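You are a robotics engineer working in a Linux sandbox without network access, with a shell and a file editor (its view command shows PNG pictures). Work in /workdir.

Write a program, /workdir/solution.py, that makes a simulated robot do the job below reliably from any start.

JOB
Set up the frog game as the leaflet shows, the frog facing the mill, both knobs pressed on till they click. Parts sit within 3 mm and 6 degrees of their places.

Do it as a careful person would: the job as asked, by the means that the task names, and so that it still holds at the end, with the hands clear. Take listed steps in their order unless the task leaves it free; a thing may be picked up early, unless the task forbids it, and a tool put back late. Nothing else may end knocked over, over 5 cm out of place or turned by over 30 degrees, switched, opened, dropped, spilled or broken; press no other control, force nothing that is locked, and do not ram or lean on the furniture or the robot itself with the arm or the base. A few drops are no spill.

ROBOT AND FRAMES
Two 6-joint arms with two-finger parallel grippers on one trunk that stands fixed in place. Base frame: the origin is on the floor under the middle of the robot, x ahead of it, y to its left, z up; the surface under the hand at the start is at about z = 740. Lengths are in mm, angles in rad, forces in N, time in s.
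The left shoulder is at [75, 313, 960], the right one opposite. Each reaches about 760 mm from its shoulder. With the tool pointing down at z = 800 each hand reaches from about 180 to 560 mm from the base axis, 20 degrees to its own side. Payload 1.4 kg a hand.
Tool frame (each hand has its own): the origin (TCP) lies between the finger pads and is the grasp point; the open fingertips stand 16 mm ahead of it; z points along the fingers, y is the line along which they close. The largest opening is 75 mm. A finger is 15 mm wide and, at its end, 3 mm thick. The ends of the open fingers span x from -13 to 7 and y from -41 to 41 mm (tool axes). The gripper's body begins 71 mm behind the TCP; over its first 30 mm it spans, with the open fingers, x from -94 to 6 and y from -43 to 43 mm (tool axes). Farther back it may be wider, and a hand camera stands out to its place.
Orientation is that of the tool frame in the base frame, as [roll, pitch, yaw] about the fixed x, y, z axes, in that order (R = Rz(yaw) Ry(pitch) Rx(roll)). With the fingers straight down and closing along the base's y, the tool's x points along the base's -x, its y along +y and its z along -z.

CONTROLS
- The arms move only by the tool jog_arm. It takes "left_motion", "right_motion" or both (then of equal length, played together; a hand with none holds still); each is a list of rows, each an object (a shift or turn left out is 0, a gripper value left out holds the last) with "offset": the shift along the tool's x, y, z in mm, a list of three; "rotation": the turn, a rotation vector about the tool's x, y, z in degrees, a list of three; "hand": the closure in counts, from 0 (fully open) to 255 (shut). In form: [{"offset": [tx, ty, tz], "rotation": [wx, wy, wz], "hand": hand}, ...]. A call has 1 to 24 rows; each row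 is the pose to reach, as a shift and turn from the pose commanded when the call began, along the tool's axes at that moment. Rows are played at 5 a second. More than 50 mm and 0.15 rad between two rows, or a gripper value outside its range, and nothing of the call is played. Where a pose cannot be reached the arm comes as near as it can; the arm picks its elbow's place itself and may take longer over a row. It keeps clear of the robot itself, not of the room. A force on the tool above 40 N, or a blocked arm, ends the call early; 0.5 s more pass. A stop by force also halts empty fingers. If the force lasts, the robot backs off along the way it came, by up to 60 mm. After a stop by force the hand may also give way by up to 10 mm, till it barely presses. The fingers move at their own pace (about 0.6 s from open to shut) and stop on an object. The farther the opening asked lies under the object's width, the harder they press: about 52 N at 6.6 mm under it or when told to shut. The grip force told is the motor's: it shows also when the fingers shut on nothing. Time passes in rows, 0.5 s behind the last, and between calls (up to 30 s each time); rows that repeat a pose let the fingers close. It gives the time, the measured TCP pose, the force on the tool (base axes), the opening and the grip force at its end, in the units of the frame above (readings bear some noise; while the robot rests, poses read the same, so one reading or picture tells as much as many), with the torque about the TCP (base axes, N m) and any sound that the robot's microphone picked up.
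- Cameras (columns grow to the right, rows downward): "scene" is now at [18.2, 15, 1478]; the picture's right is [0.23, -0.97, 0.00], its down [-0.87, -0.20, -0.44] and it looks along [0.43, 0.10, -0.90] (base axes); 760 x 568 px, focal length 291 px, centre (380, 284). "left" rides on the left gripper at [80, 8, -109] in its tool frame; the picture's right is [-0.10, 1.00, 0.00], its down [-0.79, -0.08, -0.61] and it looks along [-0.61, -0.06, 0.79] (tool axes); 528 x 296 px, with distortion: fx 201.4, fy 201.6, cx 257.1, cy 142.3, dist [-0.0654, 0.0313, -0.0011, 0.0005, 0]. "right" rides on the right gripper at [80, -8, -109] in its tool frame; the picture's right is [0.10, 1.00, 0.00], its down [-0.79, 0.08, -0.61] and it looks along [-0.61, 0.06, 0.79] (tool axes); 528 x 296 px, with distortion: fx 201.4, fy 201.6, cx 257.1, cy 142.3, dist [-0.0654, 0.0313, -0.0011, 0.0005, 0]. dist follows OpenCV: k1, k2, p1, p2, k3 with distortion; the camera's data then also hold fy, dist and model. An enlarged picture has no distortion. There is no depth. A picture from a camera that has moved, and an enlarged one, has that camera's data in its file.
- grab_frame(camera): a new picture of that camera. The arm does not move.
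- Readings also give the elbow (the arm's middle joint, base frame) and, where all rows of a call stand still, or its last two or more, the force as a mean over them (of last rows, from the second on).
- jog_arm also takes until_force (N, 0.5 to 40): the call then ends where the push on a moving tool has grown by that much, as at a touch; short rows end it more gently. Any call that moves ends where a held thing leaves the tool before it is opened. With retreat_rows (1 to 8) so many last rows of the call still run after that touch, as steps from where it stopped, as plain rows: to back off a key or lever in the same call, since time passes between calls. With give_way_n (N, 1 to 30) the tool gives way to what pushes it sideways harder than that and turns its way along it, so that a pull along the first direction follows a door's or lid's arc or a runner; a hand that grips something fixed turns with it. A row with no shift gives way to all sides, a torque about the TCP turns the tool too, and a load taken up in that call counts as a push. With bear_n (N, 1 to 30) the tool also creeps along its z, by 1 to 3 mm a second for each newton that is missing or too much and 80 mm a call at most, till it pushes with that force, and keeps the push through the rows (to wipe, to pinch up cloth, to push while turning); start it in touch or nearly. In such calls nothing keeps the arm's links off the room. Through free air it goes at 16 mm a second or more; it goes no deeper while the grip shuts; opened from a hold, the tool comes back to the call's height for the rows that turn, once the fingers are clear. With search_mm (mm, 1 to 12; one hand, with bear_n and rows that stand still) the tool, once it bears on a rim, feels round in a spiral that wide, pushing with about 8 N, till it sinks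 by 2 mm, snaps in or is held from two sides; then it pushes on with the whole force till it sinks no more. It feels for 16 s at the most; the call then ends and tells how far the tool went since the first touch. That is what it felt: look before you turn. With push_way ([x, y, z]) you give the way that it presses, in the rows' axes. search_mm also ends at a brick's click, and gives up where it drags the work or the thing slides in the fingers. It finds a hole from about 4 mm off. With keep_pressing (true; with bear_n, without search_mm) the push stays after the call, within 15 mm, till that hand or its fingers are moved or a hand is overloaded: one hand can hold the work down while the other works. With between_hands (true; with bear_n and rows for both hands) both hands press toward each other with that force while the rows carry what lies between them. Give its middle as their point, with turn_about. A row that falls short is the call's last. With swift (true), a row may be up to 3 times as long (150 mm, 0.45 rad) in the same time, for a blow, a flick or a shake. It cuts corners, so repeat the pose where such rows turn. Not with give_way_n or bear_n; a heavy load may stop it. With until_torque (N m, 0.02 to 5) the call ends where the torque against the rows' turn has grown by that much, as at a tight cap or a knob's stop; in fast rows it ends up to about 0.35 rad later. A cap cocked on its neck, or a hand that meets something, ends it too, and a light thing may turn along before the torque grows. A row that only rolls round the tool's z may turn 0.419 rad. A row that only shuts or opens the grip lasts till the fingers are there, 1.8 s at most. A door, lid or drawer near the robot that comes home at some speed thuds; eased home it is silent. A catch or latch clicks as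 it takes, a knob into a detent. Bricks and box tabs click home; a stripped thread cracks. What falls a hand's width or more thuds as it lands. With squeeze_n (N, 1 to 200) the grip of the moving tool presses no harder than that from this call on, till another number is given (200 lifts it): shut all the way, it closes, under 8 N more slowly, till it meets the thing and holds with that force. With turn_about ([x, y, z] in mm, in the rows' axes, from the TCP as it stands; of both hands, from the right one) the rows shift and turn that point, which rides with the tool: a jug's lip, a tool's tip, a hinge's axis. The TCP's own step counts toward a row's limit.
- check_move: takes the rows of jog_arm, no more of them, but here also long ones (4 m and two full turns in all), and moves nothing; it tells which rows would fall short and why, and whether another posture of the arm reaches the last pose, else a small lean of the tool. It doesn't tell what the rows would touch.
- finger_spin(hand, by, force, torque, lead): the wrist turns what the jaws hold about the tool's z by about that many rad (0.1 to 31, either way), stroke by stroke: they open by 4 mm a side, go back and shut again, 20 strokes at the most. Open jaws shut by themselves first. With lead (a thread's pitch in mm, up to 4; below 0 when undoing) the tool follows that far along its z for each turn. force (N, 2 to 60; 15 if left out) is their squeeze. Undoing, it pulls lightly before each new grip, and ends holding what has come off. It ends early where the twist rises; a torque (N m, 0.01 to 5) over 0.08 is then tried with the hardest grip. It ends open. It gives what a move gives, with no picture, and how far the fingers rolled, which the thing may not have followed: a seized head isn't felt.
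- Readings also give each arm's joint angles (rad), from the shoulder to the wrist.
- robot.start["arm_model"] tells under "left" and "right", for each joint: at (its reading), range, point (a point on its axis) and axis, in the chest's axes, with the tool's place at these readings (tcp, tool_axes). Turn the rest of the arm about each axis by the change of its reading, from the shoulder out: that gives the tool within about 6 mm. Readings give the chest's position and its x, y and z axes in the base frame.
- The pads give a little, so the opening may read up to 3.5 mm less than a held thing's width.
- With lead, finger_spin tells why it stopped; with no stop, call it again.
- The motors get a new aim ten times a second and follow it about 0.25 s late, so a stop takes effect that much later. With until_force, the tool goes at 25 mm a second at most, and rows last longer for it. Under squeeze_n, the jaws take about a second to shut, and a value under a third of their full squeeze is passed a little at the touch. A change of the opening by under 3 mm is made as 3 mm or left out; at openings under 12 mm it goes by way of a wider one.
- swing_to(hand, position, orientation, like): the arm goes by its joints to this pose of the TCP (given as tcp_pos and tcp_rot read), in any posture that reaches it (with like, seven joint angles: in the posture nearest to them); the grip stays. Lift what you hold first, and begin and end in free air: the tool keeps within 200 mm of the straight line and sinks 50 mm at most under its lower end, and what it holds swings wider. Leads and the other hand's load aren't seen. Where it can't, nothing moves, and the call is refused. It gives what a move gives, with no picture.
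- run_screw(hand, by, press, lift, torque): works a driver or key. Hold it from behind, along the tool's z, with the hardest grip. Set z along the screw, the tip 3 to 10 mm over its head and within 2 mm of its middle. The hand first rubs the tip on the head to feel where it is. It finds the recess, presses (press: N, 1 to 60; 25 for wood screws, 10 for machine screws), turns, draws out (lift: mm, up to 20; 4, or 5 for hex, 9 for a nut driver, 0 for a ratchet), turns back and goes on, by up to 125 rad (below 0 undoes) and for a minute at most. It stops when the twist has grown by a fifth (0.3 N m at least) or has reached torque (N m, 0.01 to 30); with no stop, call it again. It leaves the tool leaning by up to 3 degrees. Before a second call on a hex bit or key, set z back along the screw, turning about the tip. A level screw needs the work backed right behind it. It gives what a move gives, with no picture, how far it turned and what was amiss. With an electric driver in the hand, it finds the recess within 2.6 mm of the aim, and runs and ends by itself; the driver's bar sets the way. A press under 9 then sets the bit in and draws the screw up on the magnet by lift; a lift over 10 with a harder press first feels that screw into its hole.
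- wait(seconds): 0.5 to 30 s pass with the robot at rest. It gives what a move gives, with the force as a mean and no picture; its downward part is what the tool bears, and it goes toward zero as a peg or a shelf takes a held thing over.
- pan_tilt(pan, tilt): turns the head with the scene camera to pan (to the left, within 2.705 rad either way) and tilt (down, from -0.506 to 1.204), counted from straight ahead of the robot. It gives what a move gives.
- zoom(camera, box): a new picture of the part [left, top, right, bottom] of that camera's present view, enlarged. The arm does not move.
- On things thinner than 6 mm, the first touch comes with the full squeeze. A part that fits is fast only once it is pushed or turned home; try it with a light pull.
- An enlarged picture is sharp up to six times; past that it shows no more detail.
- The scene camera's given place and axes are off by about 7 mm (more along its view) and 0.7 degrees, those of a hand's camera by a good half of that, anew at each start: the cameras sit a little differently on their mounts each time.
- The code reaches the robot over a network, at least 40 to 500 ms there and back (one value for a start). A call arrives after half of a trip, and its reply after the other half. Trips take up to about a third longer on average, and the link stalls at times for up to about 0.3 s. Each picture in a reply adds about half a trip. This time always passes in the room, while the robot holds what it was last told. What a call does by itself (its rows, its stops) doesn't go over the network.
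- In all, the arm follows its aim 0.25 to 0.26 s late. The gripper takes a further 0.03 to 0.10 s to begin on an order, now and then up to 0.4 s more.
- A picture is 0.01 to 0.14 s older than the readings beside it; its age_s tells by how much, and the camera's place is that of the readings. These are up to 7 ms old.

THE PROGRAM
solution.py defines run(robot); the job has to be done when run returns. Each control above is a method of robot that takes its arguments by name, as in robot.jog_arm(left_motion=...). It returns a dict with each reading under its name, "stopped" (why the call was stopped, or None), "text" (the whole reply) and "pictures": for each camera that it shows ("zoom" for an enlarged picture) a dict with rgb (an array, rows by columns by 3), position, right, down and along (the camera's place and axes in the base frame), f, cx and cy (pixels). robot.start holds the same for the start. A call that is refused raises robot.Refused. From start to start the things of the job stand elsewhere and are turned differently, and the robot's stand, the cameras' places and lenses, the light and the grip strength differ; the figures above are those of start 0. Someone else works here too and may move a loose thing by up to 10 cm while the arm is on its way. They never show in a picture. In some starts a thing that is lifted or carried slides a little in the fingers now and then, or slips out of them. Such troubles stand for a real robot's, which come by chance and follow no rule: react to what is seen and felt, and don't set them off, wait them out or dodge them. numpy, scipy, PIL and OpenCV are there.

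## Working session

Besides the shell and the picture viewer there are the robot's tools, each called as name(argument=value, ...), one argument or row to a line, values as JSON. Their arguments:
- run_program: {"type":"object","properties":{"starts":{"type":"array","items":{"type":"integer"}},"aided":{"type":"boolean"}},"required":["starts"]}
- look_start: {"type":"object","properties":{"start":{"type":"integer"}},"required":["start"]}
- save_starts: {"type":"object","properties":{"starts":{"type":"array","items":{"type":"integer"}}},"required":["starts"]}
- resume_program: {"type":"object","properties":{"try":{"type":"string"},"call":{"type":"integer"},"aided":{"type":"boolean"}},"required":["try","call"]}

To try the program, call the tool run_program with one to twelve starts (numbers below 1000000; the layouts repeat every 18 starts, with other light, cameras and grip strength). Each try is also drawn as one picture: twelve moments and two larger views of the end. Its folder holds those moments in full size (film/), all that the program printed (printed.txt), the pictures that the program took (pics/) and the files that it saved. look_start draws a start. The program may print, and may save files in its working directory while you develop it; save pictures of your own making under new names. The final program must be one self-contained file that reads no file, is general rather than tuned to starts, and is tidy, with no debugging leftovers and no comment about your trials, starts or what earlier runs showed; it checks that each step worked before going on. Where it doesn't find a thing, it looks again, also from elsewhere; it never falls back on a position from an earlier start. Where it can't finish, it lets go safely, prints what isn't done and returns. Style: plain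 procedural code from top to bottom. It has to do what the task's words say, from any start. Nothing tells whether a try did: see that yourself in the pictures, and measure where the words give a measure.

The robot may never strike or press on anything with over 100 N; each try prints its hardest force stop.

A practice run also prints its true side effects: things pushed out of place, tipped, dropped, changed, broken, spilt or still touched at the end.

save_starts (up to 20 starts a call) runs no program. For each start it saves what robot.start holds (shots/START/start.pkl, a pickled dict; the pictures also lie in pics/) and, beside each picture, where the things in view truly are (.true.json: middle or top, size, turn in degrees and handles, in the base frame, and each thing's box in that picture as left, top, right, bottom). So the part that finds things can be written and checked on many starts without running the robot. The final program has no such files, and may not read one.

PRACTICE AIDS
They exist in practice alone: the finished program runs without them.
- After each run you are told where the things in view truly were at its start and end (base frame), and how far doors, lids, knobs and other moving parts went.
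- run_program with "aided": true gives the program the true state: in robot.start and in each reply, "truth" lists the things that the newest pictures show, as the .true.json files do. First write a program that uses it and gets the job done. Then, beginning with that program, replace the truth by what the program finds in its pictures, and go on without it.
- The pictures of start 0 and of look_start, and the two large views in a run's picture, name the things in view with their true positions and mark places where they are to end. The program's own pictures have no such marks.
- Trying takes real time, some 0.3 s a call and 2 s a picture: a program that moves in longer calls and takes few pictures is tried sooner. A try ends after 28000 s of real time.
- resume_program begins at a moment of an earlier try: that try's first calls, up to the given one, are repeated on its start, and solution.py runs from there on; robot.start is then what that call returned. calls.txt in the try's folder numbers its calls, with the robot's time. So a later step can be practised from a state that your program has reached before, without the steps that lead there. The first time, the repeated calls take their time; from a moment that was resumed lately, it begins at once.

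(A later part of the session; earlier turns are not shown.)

```bash
cd /workdir; cat src/e_arm.py src/g_plan.py
```

```text
# ---------------------------------------------------------------- moving the arms

STIFFNESS = np.array([280.0, 290.0, 180.0, 11.5, 9.5, 11.0])  # of the joints, N m / rad
PLAY = 0.0025  # the first joint's link trails its motor by this much, either way
WORLD = {}
ARMS = {hand: {"errors": ERROR_MEAN, "doubt": np.diag(ERROR_SIZE ** 2), "sightings": [], "sag": np.zeros(6), "pan": 0.0, "lead": 0.0,
               "part": None, "leaving": None, "watching": False} for hand in SIDES}


class Setback(Exception):
    """A step did not work; the text says why."""


def note_joints(hand, read):
    """Notes the joints' angles at a pose as the motors tell it, allowing for the first joint's play."""
    arm = ARMS[hand]
    arm["read"], arm["joints"] = read, joints_for(hand, read)[0]
    arm["pan"] = arm["joints"][0] = np.clip(arm["pan"], arm["joints"][0] - PLAY, arm["joints"][0] + PLAY)


def take_readings(reply):
    for hand, arm in ARMS.items():
        if hand + "_tcp_pos" in reply:
            note_joints(hand, pose(reply[hand + "_tcp_pos"], Rotation.from_euler("xyz", reply[hand + "_tcp_rot"]).as_matrix()))
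            arm["opening"], arm["force"] = reply[hand + "_grip_width"], np.array(reply[hand + "_wrist_force"])
            if arm["part"]:
                arm["part"]["pose"] = tool_at(hand) @ arm["hold"]
    return reply


def tool_at(hand, joints=None):
    """The tool's true pose at these joint readings, or at the present ones."""
    joints = ARMS[hand]["joints"] if joints is None else joints
    return erring_tool(hand, joints, ARMS[hand]["errors"], gravity_torques(hand, joints))


def reach(hand, tool):
    """Joint readings that put the tool roughly at this true pose, and their slack."""
    return joints_for(hand, ARMS[hand]["from foot"] @ tool, ARMS[hand]["errors"][:6])


def joints_at(hand, tool):
    """Joint readings that put the tool at this true pose."""
    rough = joints = reach(hand, tool)[0]
    for _ in range(2):
        joints = rough - np.r_[0, ARMS[hand]["errors"][6:10] * gravity_torques(hand, joints), 0]
    return joints


def pushing(hand, tool, force=(0, 0, 0), point=None):
    """The joint aims with which the tool rests at a true pose while it pushes with a force at a point (or the TCP)."""
    joints, force = joints_at(hand, tool), np.asarray(force, float)
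    wrench = np.r_[force, np.cross(np.zeros(3) if point is None else point - tool[:3, 3], force)]
    return joints + ARMS[hand]["sag"] + joint_rates(hand, joints).T @ wrench / 1000 / STIFFNESS


def hold_still(hand):
    """Names the arm's aim outright, since rows only count from the last aim."""
    arm = ARMS[hand]
    arm.update({"aim": arm["joints"], "motor aim": arm["read"], "lead": joints_for(hand, arm["read"])[0][0] - arm["pan"]})
    try:
        take_readings(WORLD["robot"].swing_to(hand=hand, position=arm["read"][:3, 3].tolist(),
                                              orientation=Rotation.from_matrix(arm["read"][:3, :3]).as_euler("xyz").tolist()))
    except WORLD["robot"].Refused as refusal:
        log("REFUSED", refusal)
        pass


def paced(hand, way, step):
    """Joint aims along a way from the arm's present aim, so close that the tool moves a step at most between two."""
    corners = np.array([ARMS[hand]["aim"]] + list(way))
    fine = np.vstack([corners[:1]] + [np.linspace(a, b, 2 + int(np.abs(b - a).max() / 0.05))[1:] for a, b in zip(corners, corners[1:])])
    tools = [arm_chain(hand, joints)[1] for joints in fine]
    twists = np.array([twist_between(a, b) for a, b in zip(tools, tools[1:])])
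    lengths = np.maximum(np.linalg.norm(twists[:, :3], axis=1) / step, np.linalg.norm(twists[:, 3:], axis=1) / min(0.125, step / 220))
    marks = np.r_[0, np.cumsum(lengths + 1e-6)]
    stops = np.linspace(0, marks[-1], int(np.ceil(marks[-1])) + 1)[1:]
    return list(np.column_stack([np.interp(stops, marks, column) for column in fine.T]))


def rows_for(hand, aims, opening):
    """The rows of one call for these joint aims; the first joint's motor leads by the play."""
    arm, rows = ARMS[hand], []
    from_start = inverse(arm["motor aim"])
    for aim in aims:
        arm["lead"] = np.clip(arm["lead"] + 6 * (aim[0] - arm["aim"][0]), -PLAY, PLAY)
        arm["aim"], arm["motor aim"] = aim, arm_chain(hand, aim + arm["lead"] * np.eye(6)[0])[1]
        arm["pan"] = np.clip(arm["pan"], aim[0] - 3 * PLAY, aim[0] + 3 * PLAY)
        step = from_start @ arm["motor aim"]
        rows.append({"offset": step[:3, 3].tolist(), "rotation": np.degrees(turn_vector(step)).tolist()})
        if opening is not None:
            rows[-1]["hand"] = int(np.clip((WIDEST - opening) / 0.294, 0, 255))
    return rows


def play(aims, opening=None):
    """Plays lists of joint aims, one for each hand named, as rows; a stop is a setback."""
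    count = max(len(rows) for rows in aims.values())
    for first in range(0, count, 24):
        motions = {hand + "_motion": rows_for(hand, (rows + rows[-1:] * count)[first:min(count, first + 24)], opening)
                   for hand, rows in aims.items()}
        reply = take_readings(WORLD["robot"].jog_arm(**motions))
        WORLD["heard"] = WORLD.get("heard", "") + str(reply.get("heard") or "")
        if reply.get("heard"): log("HEARD", reply["heard"])
        for hand in aims:
            if reply["stopped"] or hand + " hand out of reach" in reply["text"]:
                hold_still(hand)
        if reply["stopped"]:
            raise Setback("the arm stopped: %s" % reply["stopped"])
        if "out of reach" in reply["text"] and first + 24 < count:
            raise Setback("the arm fell short")


def straight(hand, tools, start=None):
    """The joint aims that take the tool in straight lines through these true poses."""
    way = []
    for a, b in zip([tool_at(hand) if start is None else start] + tools, tools):
        twist = twist_between(a, b)
        count = 1 + int(max(np.linalg.norm(twist[:3]) / 12, np.linalg.norm(twist[3:]) / 0.1))
        way += [pushing(hand, motion(twist * k / count, a[:3, 3]) @ a) for k in range(1, count + 1)]
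    return way


def move(hand, tools, step=14.0, opening=None):
    play({hand: paced(hand, straight(hand, tools), step)}, opening)


def settle(hand, tool, within=1.2, points=((0, 0, 0), (0, 0, -60)), tries=4):
    """Makes up for the arm's sag till these points of the tool rest that near to where a true pose has them."""
    arm, wanted = ARMS[hand], joints_at(hand, tool)
    for k in range(tries + 1):
        miss = np.linalg.norm(apply(tool_at(hand), points) - apply(tool, points), axis=1).max()
        if miss < within or k == tries:
            log("  settled", k, miss)
            return
        aim = arm["aim"] + (0.9 if miss > 3 else 0.6) * (wanted - arm["joints"])
        arm["sag"] = np.clip(aim - wanted, -0.08, 0.08)
        play({hand: paced(hand, [wanted + arm["sag"]], 8)})


def set_fingers(hand, opening):
    play({hand: [ARMS[hand]["aim"]] * 2}, opening)

# ---------------------------------------------------------------- planning

UNSEEN = (solid([box((200, 900), (-600, 600), (TABLE, TABLE + 115))], 60), np.eye(4))


def obstacles(but=None):
    bodies = [(part["kind"]["hull"], part["pose"]) for part in known_parts(but)] + furniture() + [ROBOT_PLATE]
    if "board" in WORLD:
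        unseen = {part["name"] for part in missing_parts()} - {but and but["name"]}
        bodies += [(KINDS[name]["hull"], WORLD["board"] @ place) for name, place in open_places() if name in unseen]
    if "leaflet" in WORLD:
        bodies.append((WORLD["leaflet"], np.eye(4)))
    return bodies if "board" in WORLD else bodies + [UNSEEN]


def clearance(points, bodies, enough=25.0, floor=TABLE):
    """About how far the points stay from the bodies and the table; more than enough is not told."""
    low, high = points.min(axis=0), points.max(axis=0)
    least = min(enough, low[2] - floor)
    for shape, frame in bodies:
        middle, half = apply(frame, shape["middle"]), np.abs(frame[:3, :3]) @ shape["half"] + max(least, 0)
        if (middle - half < high).all() and (middle + half > low).all():
            near = points[(np.abs(points - middle) < half).all(axis=1)]
            if len(near):
                least = min(least, -depth_in(shape, apply(inverse(frame), near)).max())
    return least


def raised(hand, joints, rise):
    joints = joints_for(hand, shifted(arm_chain(hand, joints)[1], rise * Z))[0]
    return np.clip(joints, JOINT_LOW + [0.05, 0.05, 0.55, 0.05, 0.05, 0.05], JOINT_HIGH - 0.05)


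def route(hand, goal, opening):
    """Joint readings along a free way to the goal, for the hand and what it holds; None if there is no such way."""
    arm = ARMS[hand]
    points = hand_points(hand, opening)
    if arm["part"]:
        points = np.vstack([points, apply(arm["hold"], arm["part"]["kind"]["points"])])
    other = ARMS[OTHER[hand]]
    bodies = obstacles(arm["part"]) + arm_bodies(OTHER[hand], other["joints"], other["opening"])
    start, ends = arm["joints"], [tool_at(hand), tool_at(hand, goal)]
    rooms = [clearance(apply(tool, points), bodies) for tool in ends]
    best = (-np.inf, None)
    for up, down in ((0, 0), (50, 0), (0, 50), (50, 50), (110, 0), (0, 110), (110, 110), (180, 180), (260, 260)):
        way = [raised(hand, start, up)] * (up > 0) + [raised(hand, goal, down)] * (down > 0) + [goal]
        worst = 0.0
        for a, b in zip([start] + way, way):
            for joints in np.linspace(a, b, 2 + int(np.abs(b - a) @ [30, 25, 20, 12, 10, 7]))[1:]:
                if worst > best[0]:
                    tool = tool_at(hand, joints)
                    wanted = min(25, *(room + 0.15 * np.linalg.norm(tool[:3, 3] - end[:3, 3]) - 2 for room, end in zip(rooms, ends)))
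                    worst = min(worst, clearance(apply(tool, points), bodies) / max(wanted, 1) - 1)
        best = max(best, (worst, way), key=lambda option: option[0])
        if worst == 0:
            break
    return best[1] if best[0] > -0.7 else None


def travel(hand, tool, opening=None):
    arm = ARMS[hand]
    if opening is not None and abs(opening - arm["opening"]) > 3:
        set_fingers(hand, opening)
    way = route(hand, joints_at(hand, tool), arm["opening"])
    if not way and ARMS[OTHER[hand]]["watching"] and not arm["watching"]:
        park(OTHER[hand])
        way = route(hand, joints_at(hand, tool), arm["opening"])
    if not way:
        raise Setback("the %s arm has no free way" % hand)
    arm.update(sag=np.zeros(6), watching=False)
    play({hand: paced(hand, way, 30 if arm["part"] else 40)})
    miss = np.linalg.norm(tool_at(hand)[:3, 3] - tool[:3, 3])
    if miss > 9: log("travel miss", hand, tool_at(hand)[:3, 3] - tool[:3, 3], tool[:3, 3])
    if miss > 25:
        hold_still(hand)
        raise Setback("the %s arm fell short" % hand)


def park(hand):
    tool = upright_tool((250, 520 * SIDES[hand], 985), 0.3 * SIDES[hand], 0.1)
    if np.linalg.norm(tool_at(hand)[:3, 3] - tool[:3, 3]) > 40:
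        travel(hand, tool)


def insight(view, part, frame, others):
    """How closely a camera would fix the part's pose: the inverse of its twist's covariance."""
    others = [body for body in others if body[0] is not HAND_CAMERAS.get(view["camera"])]
    points, normals, _ = seen_edges(view, bodies_of(part, frame), 0, others, 120)
    rates = np.einsum("pk,pkj->pj", normals, pixel_rates(view, points, frame[:3, 3]))
    return rates.T @ rates / 4


def view_from(hand, tool):
    return dict(ARMS[hand]["mount"], pose=tool @ ARMS[hand]["mount"]["pose"], camera=hand)


def lookouts(hand, spot):
    """The tool poses within the arm's reach from which its camera looks at a spot past the fingers."""
    tools = []
    for bearing, slope, aside in box(*map(np.radians, (np.arange(0, 360, 20), (15, 28, 42), (-25, 0, 25)))):
        tool = upright_tool(spot, bearing + aside, 1.19 - slope)
        sight = rot_z(bearing) @ rot_y(slope) @ X
        tools += [shifted(tool, -distance * sight - tool[:3, :3] @ LENS) for distance in (240, 320, 420)]
    tools = np.array(tools)
    return tools[reach(hand, tools)[1] > 15]


def watch(hand, part, scenes, keep_off):
    """Sends the hand to where its camera adds most to what is seen of the part, clear of the bodies to keep off.

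    Each scene is a pose of the part, the view that there already is of it, and the other arm's bodies then.
    """
    things, hull = obstacles(part), part["kind"]["hull"]
    keep_off = keep_off + [body for frame, _, arm in scenes for body in arm + [(hull, frame)]]
    known = [np.linalg.inv(spread_of(3, 3) ** 2) + insight(view, part, frame, things + arm) for frame, view, arm in scenes]
    scale = np.r_[np.ones(3), 0.5 * hull["radius"] ** 2 * np.array([1, 1, len(part["kind"]["twins"]) < 24])]
    options = []
    for tool in lookouts(hand, apply(scenes[0][0], hull["middle"])):
        points, own = apply(tool, hand_points(hand, WIDEST)), arm_bodies(hand, reach(hand, tool)[0], WIDEST)
        links = np.vstack([apply(frame, outer_points(shape)) for shape, frame in own[-2:]])
        room = min(clearance(points, things, 30) + 20, clearance(points, keep_off, 70), clearance(links, keep_off, 40) + 30)
        if room > 42:
            doubts = [np.linalg.inv(before + insight(view_from(hand, tool), part, frame, things + arm + own))
                      for before, (frame, _, arm) in zip(known, scenes)]
            options.append((np.mean([np.sqrt(np.diag(doubt) @ scale) for doubt in doubts]) - room / 200, tool))
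    for cost, tool in sorted(options, key=lambda option: option[0])[:4]:
        if route(hand, joints_at(hand, tool), WIDEST):
            log("watch", hand, len(options), cost, tool[:3, 3] - scenes[0][0][:3, 3], tool[:3, 2] * 10)
            travel(hand, tool, WIDEST)
            ARMS[hand]["watching"] = sight_board(hand)
            if ARMS[hand]["watching"]:
                return


def inspect(part):
    """Measures a part's pose with a hand's camera as well as the scene camera."""
    hand = "left" if part["pose"][1, 3] > 0 else "right"
    other = ARMS[OTHER[hand]]
    watch(hand, part, [(part["pose"], WORLD["overview"], arm_bodies(OTHER[hand], other["joints"], other["opening"]))], [])
    if not (look_closer(part) and look_closer(part)):
        part.update(pose=None, place=None)
    park(hand)


def search():
    """Looks for missing parts in any position, and from elsewhere: with the arms moved, and through the hands' cameras."""
    manners = ("upright", "lying", "leaning")
    find_parts(scene_view(None), manners[2:])
    for hand, side in SIDES.items():
        for x, y, yaw in ((330, 60, -0.3), (400, 300, 0.2), (520, 130, -0.9), (500, 380, -0.9), (330, 330, -1.7), (330, 420, 1.0)):
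            if missing_parts():
                travel(hand, upright_tool((x, side * y, 960), side * yaw, 0.15), WIDEST)
                find_parts(hand_view(hand), manners)
                find_parts(scene_view(None), manners)
        park(hand)


def holds_of(kind):
    """All ways to hold a part of this kind: the tool's poses in its frame, the widths, and how much each is disliked."""
    holds = [(upright_tool(point, np.arctan2(-line[0], line[1]) + flip, lean) @ pose(-PAD - shallow * Z), width, dislike + shallow / 6)
             for point, line, width, dislike in kind["grips"] for flip in (0, np.pi) for shallow in (0, 7)
             for lean in np.radians(np.arange(-130, 131, 6))]
    tools, widths, dislikes = map(np.array, zip(*holds))
    return {"tools": tools, "widths": widths, "dislikes": dislikes}


def station(part, holds, frame, rise, slack_needed, skews=(0,), room=2.5):
    """A pose at which the part may be taken or left, with a cost for each hand, hold and twin from reach alone.

    With skews (degrees) the fingers may also come askew and turn the part as they shut.
    """
    middle = apply(frame, part["kind"]["hull"]["middle"])
    frames = np.array([motion((0, 0, 0, 0, 0, np.radians(skew)), middle) @ frame @ twin for skew in skews for twin in part["kind"]["twins"]])
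    tools = frames[None] @ holds["tools"][:, None]
    lowest = np.array([[7, 0, 16, 1], [-3.5, 0, 16, 1], [105, 0, -119, 1], [90, 0, -104, 1], [-96, 0, -68, 1]])
    able = (tools[..., 2, 2] < -0.1) & (np.abs(tools[..., 2, 1]) < 0.6) & ((tools[..., 2, :] @ lowest.T).min(axis=-1) > TABLE + room - 1)
    lean = np.arcsin(np.clip(-tools[able][:, 2, 0], -1, 1))
    askew = np.repeat(np.abs(skews), len(part["kind"]["twins"]))[np.nonzero(able)[1]]
    costs = np.full((2,) + able.shape, np.inf)
    for side, hand in enumerate(SIDES):
        joints, slack = reach(hand, tools[able])
        slack = np.minimum(slack, reach(hand, pose(rise * Z) @ tools[able])[1])
        cost = (np.maximum(45 - slack, 0) / 24) ** 2 + ((lean - 0.2) / 0.6) ** 2 + (joints[:, 4] / 1.2) ** 2 + (joints[:, 5] / 2.5) ** 2
        costs[side][able] = np.where(slack > slack_needed, cost + askew / 6 + (askew / 14) ** 2, np.inf)
    return {"part": part, "holds": holds, "frame": frame, "frames": frames, "costs": costs, "least": costs.min(axis=2),
            "bodies": obstacles(part), "exits": {}, "room": room}


def way_out(hand, place, tool, width):
    """The best way for the open hand to and from a hold at a station: (cost, opening, that way's shift)."""
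    own = [(place["part"]["kind"]["hull"], place["frame"])]
    best = (np.inf, None, None)
    for margin, dislike in ((22, 0.0), (12, 0.8)):
        opening = min(WIDEST, width + margin)
        points = apply(tool, hand_points(hand, opening))
        at_hold = clearance(points, place["bodies"], 12)
        if at_hold < place["room"] or clearance(points, own, 4, 0) < 1:
            continue
        for upward, length in ((0.4, 75), (0.0, 75), (1.0, 60), (0.2, 40)):
            way, room = length * unit(upward * Z - (1 - upward) * tool[:3, 2]), at_hold
            if dislike + 15 / length + ((12 - room) / 4) ** 2 >= best[0] or reach(hand, shifted(tool, way))[1] < 4:
                continue
            for share in (0.15, 0.35, 0.6, 1):
                if room >= place["room"]:
                    room = min(room, clearance(points + share * way, place["bodies"], 12))
                    room *= clearance(points + share * way, own, 4, 0) >= 1
            if room >= place["room"]:
                best = min(best, (dislike + 15 / length + ((12 - room) / 4) ** 2, opening, way), key=lambda option: option[0])
    return best


def checked(place, side, hold):
    """Whether the cheapest twin's cost for this hand and hold already counts the room; if not, it does from now on."""
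    twin, holds = place["costs"][side, hold].argmin(), place["holds"]
    if (side, hold, twin) in place["exits"]:
        return True
    found = way_out(list(SIDES)[side], place, place["frames"][twin] @ holds["tools"][hold], holds["widths"][hold])
    place["exits"][side, hold, twin] = found
    place["costs"][side, hold, twin] += found[0]
    place["least"][side, hold] = place["costs"][side, hold].min()
    return False


def cheapest(places):
    """The cost, hand and hold that serve all these stations best, as far as is known."""
    totals = sum(place["least"] for place in places) + places[0]["holds"]["dislikes"]
    side, hold = np.unravel_index(totals.argmin(), totals.shape)
    return totals[side, hold], side, hold


def best_move(places, limit=np.inf):
    """The cheapest hand and hold with room at all these stations, or None if that would cost more than the limit."""
    while True:
        cost, side, hold = cheapest(places)
        if not cost < limit:
            return None
        if all(checked(place, side, hold) for place in places):
            break
    holds, ends = places[0]["holds"], []
    for place in places:
        twin = place["costs"][side, hold].argmin()
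        _, opening, way = place["exits"][side, hold, twin]
        ends.append({"frame": place["frames"][twin], "opening": opening, "exit": way})
    return {"cost": cost, "hand": list(SIDES)[side], "hold": holds["tools"][hold], "width": holds["widths"][hold], "ends": ends}


def free_spots(part, avoid=()):
    """A few spots on the table, apart from each other, with the most room for the part and a hand."""
    bodies = obstacles(part) + list(avoid)
    ring = lathe([(part["kind"]["hull"]["half"][:2].max(), z) for z in (5, 25)] + [(1, 15)], sides=10)
    options = []
    for spot in box(np.arange(260, 621, 30), np.arange(-510, 511, 30), [TABLE]):
        distance = min(np.linalg.norm((spot - shoulder(hand))[:2]) for hand in SIDES)
        room = clearance(ring + spot, bodies, 70, 0)
        if room > 18:
            options.append((room - abs(distance - 380) / 4 - np.linalg.norm(spot - part["pose"][:3, 3]) / 25, spot))
    spots = []
    for _, spot in sorted(options, key=lambda option: -option[0]):
        if len(spots) < 5 and all(np.linalg.norm(spot - other) > 100 for other in spots):
            spots.append(spot)
    return spots


def table_stations(part, holds, spots, rests):
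    return [station(part, holds, shifted(stance, spot), 30, 15) for spot in spots for stance in stances_of(part["kind"], rests)]


def pick_station(part, holds):
    """The station at which a part is taken; holds like those that have let it down before cost more."""
    round_or_racked = part["name"] == "knob" or "panel" in part["name"]
    place = station(part, holds, part["pose"], 30, 5, (0,) if round_or_racked else np.arange(-25, 26, 5))
    for hand, hold in part["tried"]:
        alike = np.einsum("hij,tij->ht", holds["tools"][:, :3, :3], (part["kind"]["twins"] @ hold)[:, :3, :3]).max(axis=1) > 2.85
        for key in ("costs", "least"):
            place[key][list(SIDES).index(hand), alike] += 1.5
    return place


def plan_move(part, target, rise):
    """The part's next move: to its target, or, where no good hold serves both ends, to a free spot on the table."""
    holds = holds_of(part["kind"])
    start, end = pick_station(part, holds), station(part, holds, target, rise, 14)
    direct = best_move([start, end])
    limit = direct["cost"] - 4 if direct else np.inf
    if limit > 2 and "panel" not in part["name"]:
        spots, rests, best = free_spots(part), part["kind"]["rests"], None
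        stops = table_stations(part, holds, spots, rests[:1])
        for bound, stop in sorted(((cheapest([start, s])[0] + cheapest([s, end])[0], s) for s in stops), key=lambda option: option[0]):
            first = best_move([start, stop], limit - cheapest([stop, end])[0]) if bound < limit else None
            second = first and best_move([stop, end], limit - first["cost"])
            if second:
                best, limit = first, first["cost"] + second["cost"]
        if not best and not direct:
            useful = [stop for stop in stops if cheapest([stop, end])[0] < np.inf]
            for stop in table_stations(part, holds, spots[:2], rests) if useful else []:
                onward = min(cheapest([stop, other])[0] for other in useful)
                first = best_move([start, stop], limit - onward) if onward < limit else None
                if first:
                    best, limit = first, first["cost"] + onward
        if best:
            return dict(best, final=False)
    return direct and dict(direct, final=True)


def plan_aside(part, avoid):
    """A move of the part to a free spot on the table, clear of the bodies to avoid."""
    holds = holds_of(part["kind"])
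    start, best = pick_station(part, holds), None
    rest = shifted(part["pose"], -np.r_[part["pose"][:2, 3], corners_of(part)[:, 2].min()])
    for stop in table_stations(part, holds, free_spots(part, avoid), [rest]):
        best = best_move([start, stop], best["cost"] - 0.3 if best else np.inf) or best
    return best and dict(best, final=False)


def landing(hand, frames, rise, twins=True):
    """The best way to leave the held part at one of these poses, as it now sits in the hand; None if there is none."""
    arm, best = ARMS[hand], None
    holds = {"tools": inverse(arm["hold"])[None], "widths": [arm["width"]], "dislikes": np.zeros(1)}
    for frame in frames:
        place = station(arm["part"], holds, frame, rise, 4, room=0.2)
        place["costs"][list(SIDES).index(OTHER[hand])] = place["least"][list(SIDES).index(OTHER[hand])] = np.inf
        if not twins:
            place["costs"][..., 1:] = np.inf
            place["least"] = place["costs"][..., 0].copy()
        best = best_move([place], best["cost"] if best else np.inf) or best
    return best and best["ends"][0]
```

```bash
cd /workdir; cat src/i_handle.py src/z_run.py
```

```text
# ---------------------------------------------------------------- taking parts and putting them down

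def holds_something(hand):
    arm = ARMS[hand]
    return arm["opening"] > max(2, arm["width"] - 25)


def measure_hold(hand, watched=True):
    """Finds out from pictures how the part sits in the hand: about as before, or clearly otherwise after a slip."""
    arm = ARMS[hand]
    part = arm["part"]
    if not holds_something(hand):
        raise Setback("the %s is not in the hand" % part["name"])
    views = [hand_view(hand, corners_of(part))] + (watched and watchers_views(corners_of(part)) or [scene_view(corners_of(part))])
    tool, wobble = tool_at(hand), 2.5 if part["name"] in ("frog", "knob", "wheel") else 0.7
    spreads = [spread_of((1.3 * size, 1, 1.3 * size), (wobble, max(wobble, 1.5 * size), wobble), tool) for size in (1, 3, 10)]
    frame, share = fit_part(part, tool @ arm["hold"], views, spreads, tool[:3, 3])
    log("hold", twist_between(arm["hold"], inverse(tool) @ frame) * [1, 1, 1, 57, 57, 57])
    if share < 0.4:
        raise Setback("the %s does not sit in the hand as it should" % part["name"])
    arm["hold"], part["pose"] = inverse(tool) @ frame, frame


def lift_for(hand, frame):
    """How far the held part has to rise from this pose to be clear of all around it."""
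    part = ARMS[hand]["part"]
    points, bodies = apply(frame, part["kind"]["points"]), obstacles(part)
    return next((lift for lift in range(40, 110, 10) if clearance(points + lift * Z, bodies) > 9), 110)


def come_to(part, plan):
    """Brings the open hand to its hold on the part, looking twice on the way whether the part is still there."""
    hand, start = plan["hand"], plan["ends"][0]
    grip = start["frame"] @ plan["hold"]
    travel(hand, shifted(grip, start["exit"]), start["opening"])
    for left, step, within in ((0.4, 14, 2), (0, 8, 1.6)):
        view = hand_view(hand, corners_of(part))
        spreads = [spread_of((shift, shift, rise), (tilt, tilt, shift)) for shift, rise, tilt in ((2.5, 1.2, 0.4), (7, 3, 2))]
        seen, share = fit_part(part, part["pose"], [view], spreads)
        if share > 0.45 and np.linalg.norm((seen - part["pose"])[:3, 3]) < 8:
            grip, part["pose"] = seen @ inverse(part["pose"]) @ grip, seen
        elif left or cover(view, part, part["pose"])[1] > 0.4:
            part.update(pose=None, place=None)
            raise Setback("the %s is no longer where it was seen" % part["name"])
        ARMS[hand]["leaving"] = start
        move(hand, [shifted(grip, left * start["exit"])], step)
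        settle(hand, shifted(grip, left * start["exit"]), within)
    return grip


def take(part, plan):
    hand, grip = plan["hand"], come_to(part, plan)
    arm, resting = ARMS[hand], part["pose"]
    # The shutting fingers centre the part and turn it flat; in their own plane it stays where it is.
    miss = twist_between(np.eye(4), inverse(tool_at(hand)) @ grip) * (1, 0, 1, 0, 1, 0)
    part["tried"].append((hand, plan["hold"]))
    set_fingers(hand, 0)
    log("grasp", arm["opening"], plan["width"])
    if abs(arm["opening"] - plan["width"] + 1) > 5:
        part["unsure"] = True
        raise Setback("the fingers did not get the %s as planned" % part["name"])
    part["place"] = None
    arm.update(part=part, hold=motion(miss, np.zeros(3)) @ inverse(plan["hold"]), width=plan["width"], leaving=None)
    move(hand, [shifted(grip, 12 * Z), shifted(grip, lift_for(hand, resting) * Z)], 8)
    measure_hold(hand, False)


def tool_for(hand, frame):
    return frame @ inverse(ARMS[hand]["hold"])


def bring(hand, frame, points, within=1.0):
    """Takes the held part straight to a pose and lets it rest there, with these points of it that near to their places."""
    move(hand, [tool_for(hand, frame)], 8)
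    settle(hand, tool_for(hand, frame), within, apply(ARMS[hand]["hold"], points), 5)


def lead(hand, steps, point=ORIGIN, pace=3.0):
    """Leads the held part through pairs of a pose and the force with which a point of it is to push."""
    play({hand: paced(hand, [pushing(hand, tool_for(hand, frame), force, apply(frame, point)) for frame, force in steps], pace)})


def let_go(hand, end):
    """Eases the hand, opens it and takes it away from the part."""
    arm = ARMS[hand]
    tool = tool_at(hand)
    play({hand: paced(hand, [pushing(hand, tool)], 4)})
    arm.update(part=None, leaving=end)
    back_off(hand)


def back_off(hand):
    end, tool = ARMS[hand]["leaving"], tool_at(hand)
    set_fingers(hand, end["opening"])
    near = paced(hand, straight(hand, [shifted(tool, 0.3 * end["exit"])], tool), 7)
    play({hand: near + straight(hand, [shifted(tool, end["exit"])], shifted(tool, 0.3 * end["exit"]))})
    ARMS[hand]["leaving"] = None


def set_down(hand, end, sure=True):
    """Leaves the held part on the table, or a panel in its rack."""
    part, frame = ARMS[hand]["part"], end["frame"]
    racked = "panel" in part["name"] and frame[2, 2] > 0.9
    travel(hand, tool_for(hand, shifted(frame, (45 if racked else 30) * Z)))
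    if sure or racked:
        measure_hold(hand, False)
    if racked:
        across = WORLD["rack"][:3, 1]
        ARMS[hand].update(end=end, rise=30)
        enter(hand, shifted(frame, 27 * Z), shifted(frame, 12 * Z), ORIGIN, [shift * across for shift in (0, 2, -2, 4, -4)])
    else:
        bring(hand, shifted(frame, 5 * Z), part["kind"]["hull"]["corners"], 2)
    lead(hand, [(shifted(frame, -Z), -1.5 * Z)])
    let_go(hand, end)
    part["pose"] = frame


# ---------------------------------------------------------------- fitting parts into the game

def hover(hand, frame):
    """Carries the part to a pose near its place, sends the other hand to watch it, and looks at both."""
    arm = ARMS[hand]
    travel(hand, tool_for(hand, frame))
    tools = [tool_for(hand, shifted(arm["end"]["frame"], share * arm["rise"] * Z)) for share in (0.6, 0)]
    scenes = [(tool @ arm["hold"], view_from(hand, tool), arm_bodies(hand, joints_at(hand, tool), arm["opening"])) for tool in tools]
    keep_off = [body for tool in (tool_at(hand), shifted(tools[1], arm["end"]["exit"])) for body in arm_bodies(hand, joints_at(hand, tool), WIDEST)]
    watch(OTHER[hand], arm["part"], scenes, keep_off + [(arm["part"]["kind"]["hull"], frame)])
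    settle(hand, tool_for(hand, frame), 2.5)
    look_again(hand)


def look_again(hand):
    sight_board(hand)
    measure_hold(hand)


def poise(hand, frame, points, within=1.0):
    """Lets the held part rest at a pose, and checks by sight that it has not slid in the fingers meanwhile."""
    arm = ARMS[hand]
    for _ in range(4):
        if not landing(hand, [arm["end"]["frame"]], arm["rise"], False):
            raise Setback("the %s sits askew in the hand" % arm["part"]["name"])
        bring(hand, frame, points, within)
        before = apply(arm["hold"], points)
        measure_hold(hand)
        if np.linalg.norm(apply(arm["hold"], points) - before, axis=1).max() < 1.3 * within:
            return


def miss_of(hand, frame, point=ORIGIN):
    """Where a point of the held part is, counted from where this pose of the part has it."""
    return apply(ARMS[hand]["part"]["pose"], point) - apply(frame, point)


def tilted(rim, foot, corner, shares, back=0.0, depth=0.0, twist=0.0):
    """A part's pose over its socket with one corner of its foot lowest, that far back from the socket's corner and that deep."""
    slopes = np.multiply(shares, 0.05 + 1.4 / np.array(foot[1])) * corner
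    return rim @ pose(np.r_[-back * corner, -depth]) @ motion((0, 0, 0, -slopes[1], slopes[0], twist), np.r_[corner * foot[0], 0])


def best_corners(hand, rim):
    """The foot's corners, the one first at which the arm has the most room to tilt the part."""
    arm = ARMS[hand]
    points, bodies, options = hand_points(hand, arm["opening"]), obstacles(arm["part"]), []
    for corner in np.array([(1, 1), (-1, -1), (1, -1), (-1, 1)]):
        tools = [tool_for(hand, tilted(rim, arm["part"]["kind"]["foot"], corner, 1, 3, depth)) for depth in (5, -14)]
        options.append((min(clearance(apply(tools[0], points), bodies, 10), reach(hand, np.array(tools))[1].min() / 3), corner))
    options.sort(key=lambda option: -option[0])
    log("corners", options)
    return [corner for room, corner in options if room > min(3, options[0][0] - 0.1)]


def without_lift(hand, force, point):
    """The force, with as much more downward push as keeps the soft arm from rising at this point."""
    rates = joint_rates(hand, ARMS[hand]["joints"])
    rates = rates[:3] + np.cross(rates[3:].T, point - tool_at(hand)[:3, 3]).T
    give = rates / STIFFNESS @ rates[2]
    return force - max(0, give @ force) / give[2] * Z


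def sink(hand, target, step, force, wiggle):
    """Lets the held part down to its place in steps, so that it never pushes hard; returns whether it got there."""
    height, stuck = miss_of(hand, target)[2], 0
    while stuck < 2 and (height > 0.8 or stuck == 0):
        frame = shifted(target, max(0, height - step) * Z)
        twists = (wiggle, -wiggle, 0) if stuck else (0,)
        lead(hand, [(frame @ pose(rotation=rot_z(twist)), -force * (1 + stuck) * Z) for twist in twists], pace=4)
        before, height = height, miss_of(hand, target)[2]
        log("sink", miss_of(hand, target), np.degrees(twist_between(target, ARMS[hand]["part"]["pose"])[3:]), ARMS[hand]["force"])
        stuck = stuck + 1 if before - height < 1.2 or height < 0.8 else 0
    lead(hand, [(shifted(target, max(0, height) * Z), -0.7 * Z)])
    measure_hold(hand)
    log("rests", miss_of(hand, target), np.degrees(twist_between(target, ARMS[hand]["part"]["pose"])[3:]))
    return miss_of(hand, target)[2] < 3


def into_socket(hand, target):
    """Dips one corner of the foot into the socket, slides it against both walls there, and rights the part as it sinks."""
    foot = ARMS[hand]["part"]["kind"]["foot"]
    rim = shifted(target, (WORLD["board"][2, 3] - target[2, 3]) * Z)
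    corners = best_corners(hand, rim)
    dip = min((0.05 + 1.4 / size) * (size - 2.5) for size in foot[1])
    hover(hand, tilted(rim, foot, corners[0], 1, 3, -14))
    for corner in (corners * 4)[:4]:
        point, walls, away = np.r_[corner * foot[0], 0], rim[:3, :2] * corner, -0.025 * corner[0] * corner[1]
        poise(hand, tilted(rim, foot, corner, 1, 3, -4), [point, -point])
        log("dip", corner, miss_of(hand, rim, point))
        for deeper in (0, 1.5, 3):
            if miss_of(hand, rim, point)[2] > 1.2 - dip:
                lead(hand, [(tilted(rim, foot, corner, 1, 3, dip + deeper), -0.8 * Z)])
                log("dipped", miss_of(hand, rim, point))
        # Each step: the shares of the tilt, how much deeper, the twist, and the pushes toward both walls and down.
        into_corner = [(1, 0, 0, 0, 0, 0.8), (1, 0, 0, 2.6, 0.5, 0.8), (1, 0, 0, 0.8, 2.6, 0.8), (1, 0.5, 0, 2.4, 0.8, 1.2), (1, 2, 0, 0.8, 0.8, 2)]
        along_wall = [((1, 0), 0, away, 0.3, 0.7, 1), ((1, 0), 1, away, 0.3, 0.3, 1.5), ((1, 0), 1, -away, 1.5, 0.3, 1.5), ((1, 0), 2, 0, 0.7, 0, 2)]
        for steps in (into_corner, along_wall):
            depth = max(dip - 1, -miss_of(hand, rim, point)[2])
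            if steps is into_corner or depth < dip + 2.5 or foot[1][1] < 2 * foot[0][1]:
                lead(hand, [(tilted(rim, foot, corner, shares, 0, depth + deeper, twist),
                             without_lift(hand, walls @ push - down * Z, apply(rim, point)))
                            for shares, deeper, twist, *push, down in steps], point)
                log("slid", miss_of(hand, rim, point), np.degrees(twist_between(rim, ARMS[hand]["part"]["pose"])[3:]))
        if sink(hand, target, 3.5, 2.5, 0.03):
            return
        lead(hand, [(ARMS[hand]["part"]["pose"], 0 * Z), (shifted(rim, 8 * Z), 0 * Z)], pace=5)
        look_again(hand)
    raise Setback("the %s does not go into its socket" % ARMS[hand]["part"]["name"])


def enter(hand, above, below, point, nudges):
    """Lowers the held part lightly from one pose to another till a point of it gets there, if need be a little aside."""
    for nudge in nudges:
        poise(hand, shifted(above, nudge), [point], 0.9)
        log("above", nudge, miss_of(hand, above, point))
        lead(hand, [(shifted(below, nudge), -0.5 * Z)], point, 2.0)
        log("below", miss_of(hand, below, point))
        measure_hold(hand)
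        log("below", miss_of(hand, below, point))
        miss = miss_of(hand, below, point)
        if miss[2] < 0.45 * (apply(above, point) - apply(below, point))[2] and np.linalg.norm(miss[:2]) < 4:
            return
        lead(hand, [(shifted(above, nudge), 0 * Z)])
        look_again(hand)
    raise Setback("the %s does not go in" % ARMS[hand]["part"]["name"])


def rest_on(hand, target, step, force):
    if not sink(hand, target, step, force, 0.01):
        raise Setback("the %s does not go all the way down" % ARMS[hand]["part"]["name"])


def into_forks(hand, target):
    hover(hand, shifted(target, 28 * Z))
    across = WORLD["board"][:3, 1]
    enter(hand, shifted(target, 18 * Z), shifted(target, 7 * Z), ORIGIN, [0 * across, 0 * across, 1.5 * across, -1.5 * across])
    rest_on(hand, target, 4, 1)


def into_grooves(hand, target):
    """Sets a panel's ends into their posts' grooves, one after the other, and lets it down."""
    back = ARMS[hand]["part"]["name"] == "back panel"
    end = 135 * Y * np.sign(tool_for(hand, np.eye(4))[1, 0]) * -1 if back else 95 * X
    along = target[:3, :3] @ unit(end)
    across, tops = np.cross(Z, along), np.array([TALL, TALL if back else SHORT]) - POST_DEPTH

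    def held(first, second, shift):
        slope = (second - first) / (2 * np.linalg.norm(end))
        return motion(np.r_[first * Z + shift * along, slope * across], apply(target, end)) @ target

    high = max(tops[0] + 3, tops[1] + 17)
    hover(hand, held(tops[0] + 15, high + 12, -2))
    enter(hand, held(tops[0] + 3, high, -2), held(tops[0] - 6, high - 9, -2), end,
          [0 * across, 0 * across, 1.5 * across, -1.5 * across, -1.5 * along])
    low = min(tops[0] - 8, tops[1] + 3)
    move(hand, [tool_for(hand, held(low + 2, tops[1] + 5, 0))], 5)
    look_again(hand)
    enter(hand, held(low, tops[1] + 3, 0.8), held(low - 5, tops[1] - 6, 0.8), -end,
          [0 * along, 1.2 * along, along + 1.5 * across, along - 1.5 * across, 2.5 * along])
    rest_on(hand, target, 10, 1.5)


def onto_peg(hand, target):
    """Sets the knob on its post's peg and presses ever harder till it clicks."""
    hover(hand, shifted(target, 24 * Z))
    post = min((part for part in PARTS if part["name"] == "tall post" and part["place"] is not None),
               key=lambda part: np.linalg.norm(part["pose"][:3, 3] - target[:3, 3]))
    top = apply(post["pose"], box((-12, 12), (-12, 12), (TALL - 35, TALL + 10)))
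    views = watchers_views(top) + [hand_view(hand, top)]
    seen, share = fit_part(post, post["pose"], views, [spread_of(1.5, 0.7)], target[:3, 3])
    log("peg", apply(seen, TALL * Z) - target[:3, 3])
    seat = shifted(target, apply(seen, TALL * Z) - target[:3, 3]) if share > 0.5 else target
    enter(hand, shifted(seat, 12 * Z), shifted(seat, 2 * Z), ORIGIN, [ORIGIN, ORIGIN] + [1.2 * way for way in (X, Y, -X, -Y)])
    WORLD["heard"] = ""
    for force in (4, 10, 15, 20, 25, 30, 34):
        lead(hand, [(seat, -force * Z)], pace=2.5)
        log("press", force, miss_of(hand, seat), np.degrees(twist_between(seat, ARMS[hand]["part"]["pose"])[3:]), ARMS[hand]["force"])
        clicked = "snap" in WORLD["heard"] or "click" in WORLD["heard"]
        if clicked or np.linalg.norm(miss_of(hand, seat)) > 6 + force:
            break
    lead(hand, [(target, -3 * Z), (target, -Z)], pace=2.5)
    if not clicked:
        raise Setback("the knob does not click")


FITTINGS = {"wheel": (into_forks, 35), "back panel": (into_grooves, 108), "side panel": (into_grooves, 102), "knob": (onto_peg, 25)}


def choose_part(name, place):
    """The loose part for a place, freshly measured: one that was handled before, else the nearest."""
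    parts = [part for part in known_parts() if part["name"] == name and part["place"] is None]
    if not parts:
        raise Setback("no %s is to be seen" % name)
    part = min(parts, key=lambda part: (not part["chosen"], np.linalg.norm(part["pose"][:3, 3] - (WORLD["board"] @ place)[:3, 3])))
    part["chosen"] = True
    if part["unsure"]:
        inspect(part)
    elif not look_closer(part):
        part["pose"] = None
    if part["pose"] is None:
        raise Setback("the %s is no longer where it was seen" % name)
    return part


def work_on(name, place):
    """One move toward filling a place of the game: a part goes into it, or is set down where it can be taken better."""
    fitting, rise = FITTINGS.get(name, (into_socket, 35))
    part = choose_part(name, place)
    if part["place"] is not None:
        return
    plan = plan_move(part, WORLD["board"] @ place, rise)
    if not plan:
        part["unsure"] = True
        raise Setback("there is no way to take the %s to its place" % name)
    hand = plan["hand"]
    log("PLAN", name, hand, plan["cost"], plan["final"], plan["width"], plan["hold"][:3, 3], plan["hold"][:3, 2] * 10, [e["opening"] for e in plan["ends"]])
    take(part, plan)
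    end = landing(hand, [plan["ends"][1]["frame"]], rise if plan["final"] else 30)
    if not end:
        raise Setback("the %s sits askew in the hand" % name)
    if plan["final"]:
        ARMS[hand].update(end=end, rise=rise)
        fitting(hand, end["frame"])
        let_go(hand, landing(hand, [end["frame"]], 0, False) or end)
        part.update(pose=end["frame"], place=place)
    else:
        set_down(hand, end)
        part["tried"].pop()
    park(hand)
    follow_board()
    if ARMS[OTHER[hand]]["watching"]:
        sight_board(OTHER[hand])
    if not look_closer(part):
        part.update(pose=None, place=None)
    log("DONE", name, part["place"] is not None, part["pose"] is not None)
    park(OTHER[hand])


def fetch_board():
    """Sets aside the parts that lie where the board is to slide, and draws it near."""
    length = WORLD["board"][0, 3] - WORK_X
    swept = (solid([box((-BOARD_HALF[0] - length - 25, BOARD_HALF[0]), (-BOARD_HALF[1] - 5, BOARD_HALF[1] + 5), (-40, 40))], 60), WORLD["board"])
    for part in known_parts():
        if part["place"] is None and clearance(apply(part["pose"], part["kind"]["points"]), [swept], 25, 0) < 10:
            plan = plan_aside(part, [swept])
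            if not plan:
                raise Setback("the %s is in the board's way and cannot be moved" % part["name"])
            log("ASIDE", part["name"], plan["ends"][1]["frame"][:3, 3])
            take(part, plan)
            set_down(plan["hand"], plan["ends"][1])
            part["tried"].pop()
            park(plan["hand"])
    pull_board()

# ---------------------------------------------------------------- the job

TRIES_FOR_A_STEP = 7


def spots_to_leave(part):
    """Lists of poses in which a held part may be left, the best list first."""
    if "panel" in part["name"] and "rack" in WORLD:
        turns = np.array([0, np.pi]) + (part["name"] == "back panel") * np.pi / 2
        slots = [WORLD["rack"] @ pose((0, y, SLOT_FLOOR)) for y in SLOTS]
        yield [slot @ pose(rotation=rot_z(angle)) for slot in slots for angle in turns
               if all(np.linalg.norm((other["pose"] - slot)[:3, 3]) > 30 for other in known_parts(part))]
    spots, rests = free_spots(part), part["kind"]["rests"]
    for some in (rests[:1], rests[1:]):
        yield [shifted(stance, spot) for spot in spots for stance in stances_of(part["kind"], some)]
    as_held = shifted(part["pose"], -np.r_[part["pose"][:2, 3], corners_of(part)[:, 2].min()])
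    for height in (0, 8, 20):
        yield [shifted(stance, spot + height * Z) for spot in spots for stance in stances_of(part["kind"], [as_held])]


def put_down(hand):
    """Leaves the held part in the rack or on a free spot of the table, upright if the hold allows."""
    part = ARMS[hand]["part"]
    lift = np.clip(TABLE + (135 if "panel" in part["name"] else 70) - corners_of(part)[:, 2].min(), 20, 100)
    move(hand, [shifted(tool_at(hand), lift * Z)], 6)
    end = next(filter(None, (landing(hand, frames, 30) for frames in spots_to_leave(part))), None)
    if not end:
        raise Setback("there is no place to put the %s down" % part["name"])
    set_down(hand, end, False)


def recover():
    """After a setback: puts down what a hand holds, and takes both hands out of the way."""
    for hand in sorted(SIDES, key=lambda hand: bool(ARMS[hand]["part"] or ARMS[hand]["leaving"])) * 3:
        arm = ARMS[hand]
        try:
            if arm["part"] and holds_something(hand):
                put_down(hand)
            elif arm["part"]:
                arm["part"]["pose"] = None
                arm.update(part=None, leaving={"opening": 10, "exit": 50 * Z})
            if arm["leaving"]:
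                back_off(hand)
            park(hand)
        except Setback as setback:
            log("SETBACK in recovery", setback)
            print("While clearing the hands:", setback)


def next_step(tries):
    """The next thing to do, as a name, a function and its arguments; None if there is nothing more that can be done."""
    to_fill = [("%s at %s" % (name, place[:2, 3]), work_on, (name, place)) for name, place in open_places()]
    steps = [("search", search, ())] * (bool(missing_parts()) and tries.get("search", 0) < TRIES_FOR_A_STEP)
    if to_fill and tries.get(to_fill[0][0], 0) < TRIES_FOR_A_STEP:
        steps += [("pull", fetch_board, ())] * bool(WORLD["board"][0, 3] > WORK_X + 25) + to_fill
    elif not board_is_home():
        steps += [("push", push_board, ())]
    return steps[0] if steps and tries.get(steps[0][0], 0) < TRIES_FOR_A_STEP else None


def set_up_game():
    tries = {}
    while not any(arm["part"] for arm in ARMS.values()):
        try:
            look_over()
            step = next_step(tries)
            if not step:
                return
            tries[step[0]] = tries.get(step[0], 0) + 1
            log("STEP", step[0], tries[step[0]])
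            step[1](*step[2])
        except Setback as setback:
            log("SETBACK", setback)
            print("Setback:", setback)
            tries["setbacks"] = tries.get("setbacks", 0) + 1
            recover()
            if tries["setbacks"] > 20:
                return
        checkpoint()


def main(robot):
    get_ready(robot)
    survey()
    for hand in SIDES:
        learn_arm(hand)
        park(hand)
    checkpoint()
    set_up_game()
    for name, _ in open_places():
        print("Not done: a %s is not in its place" % name)
    if not board_is_home():
        print("Not done: the board is not back where it lay")
```

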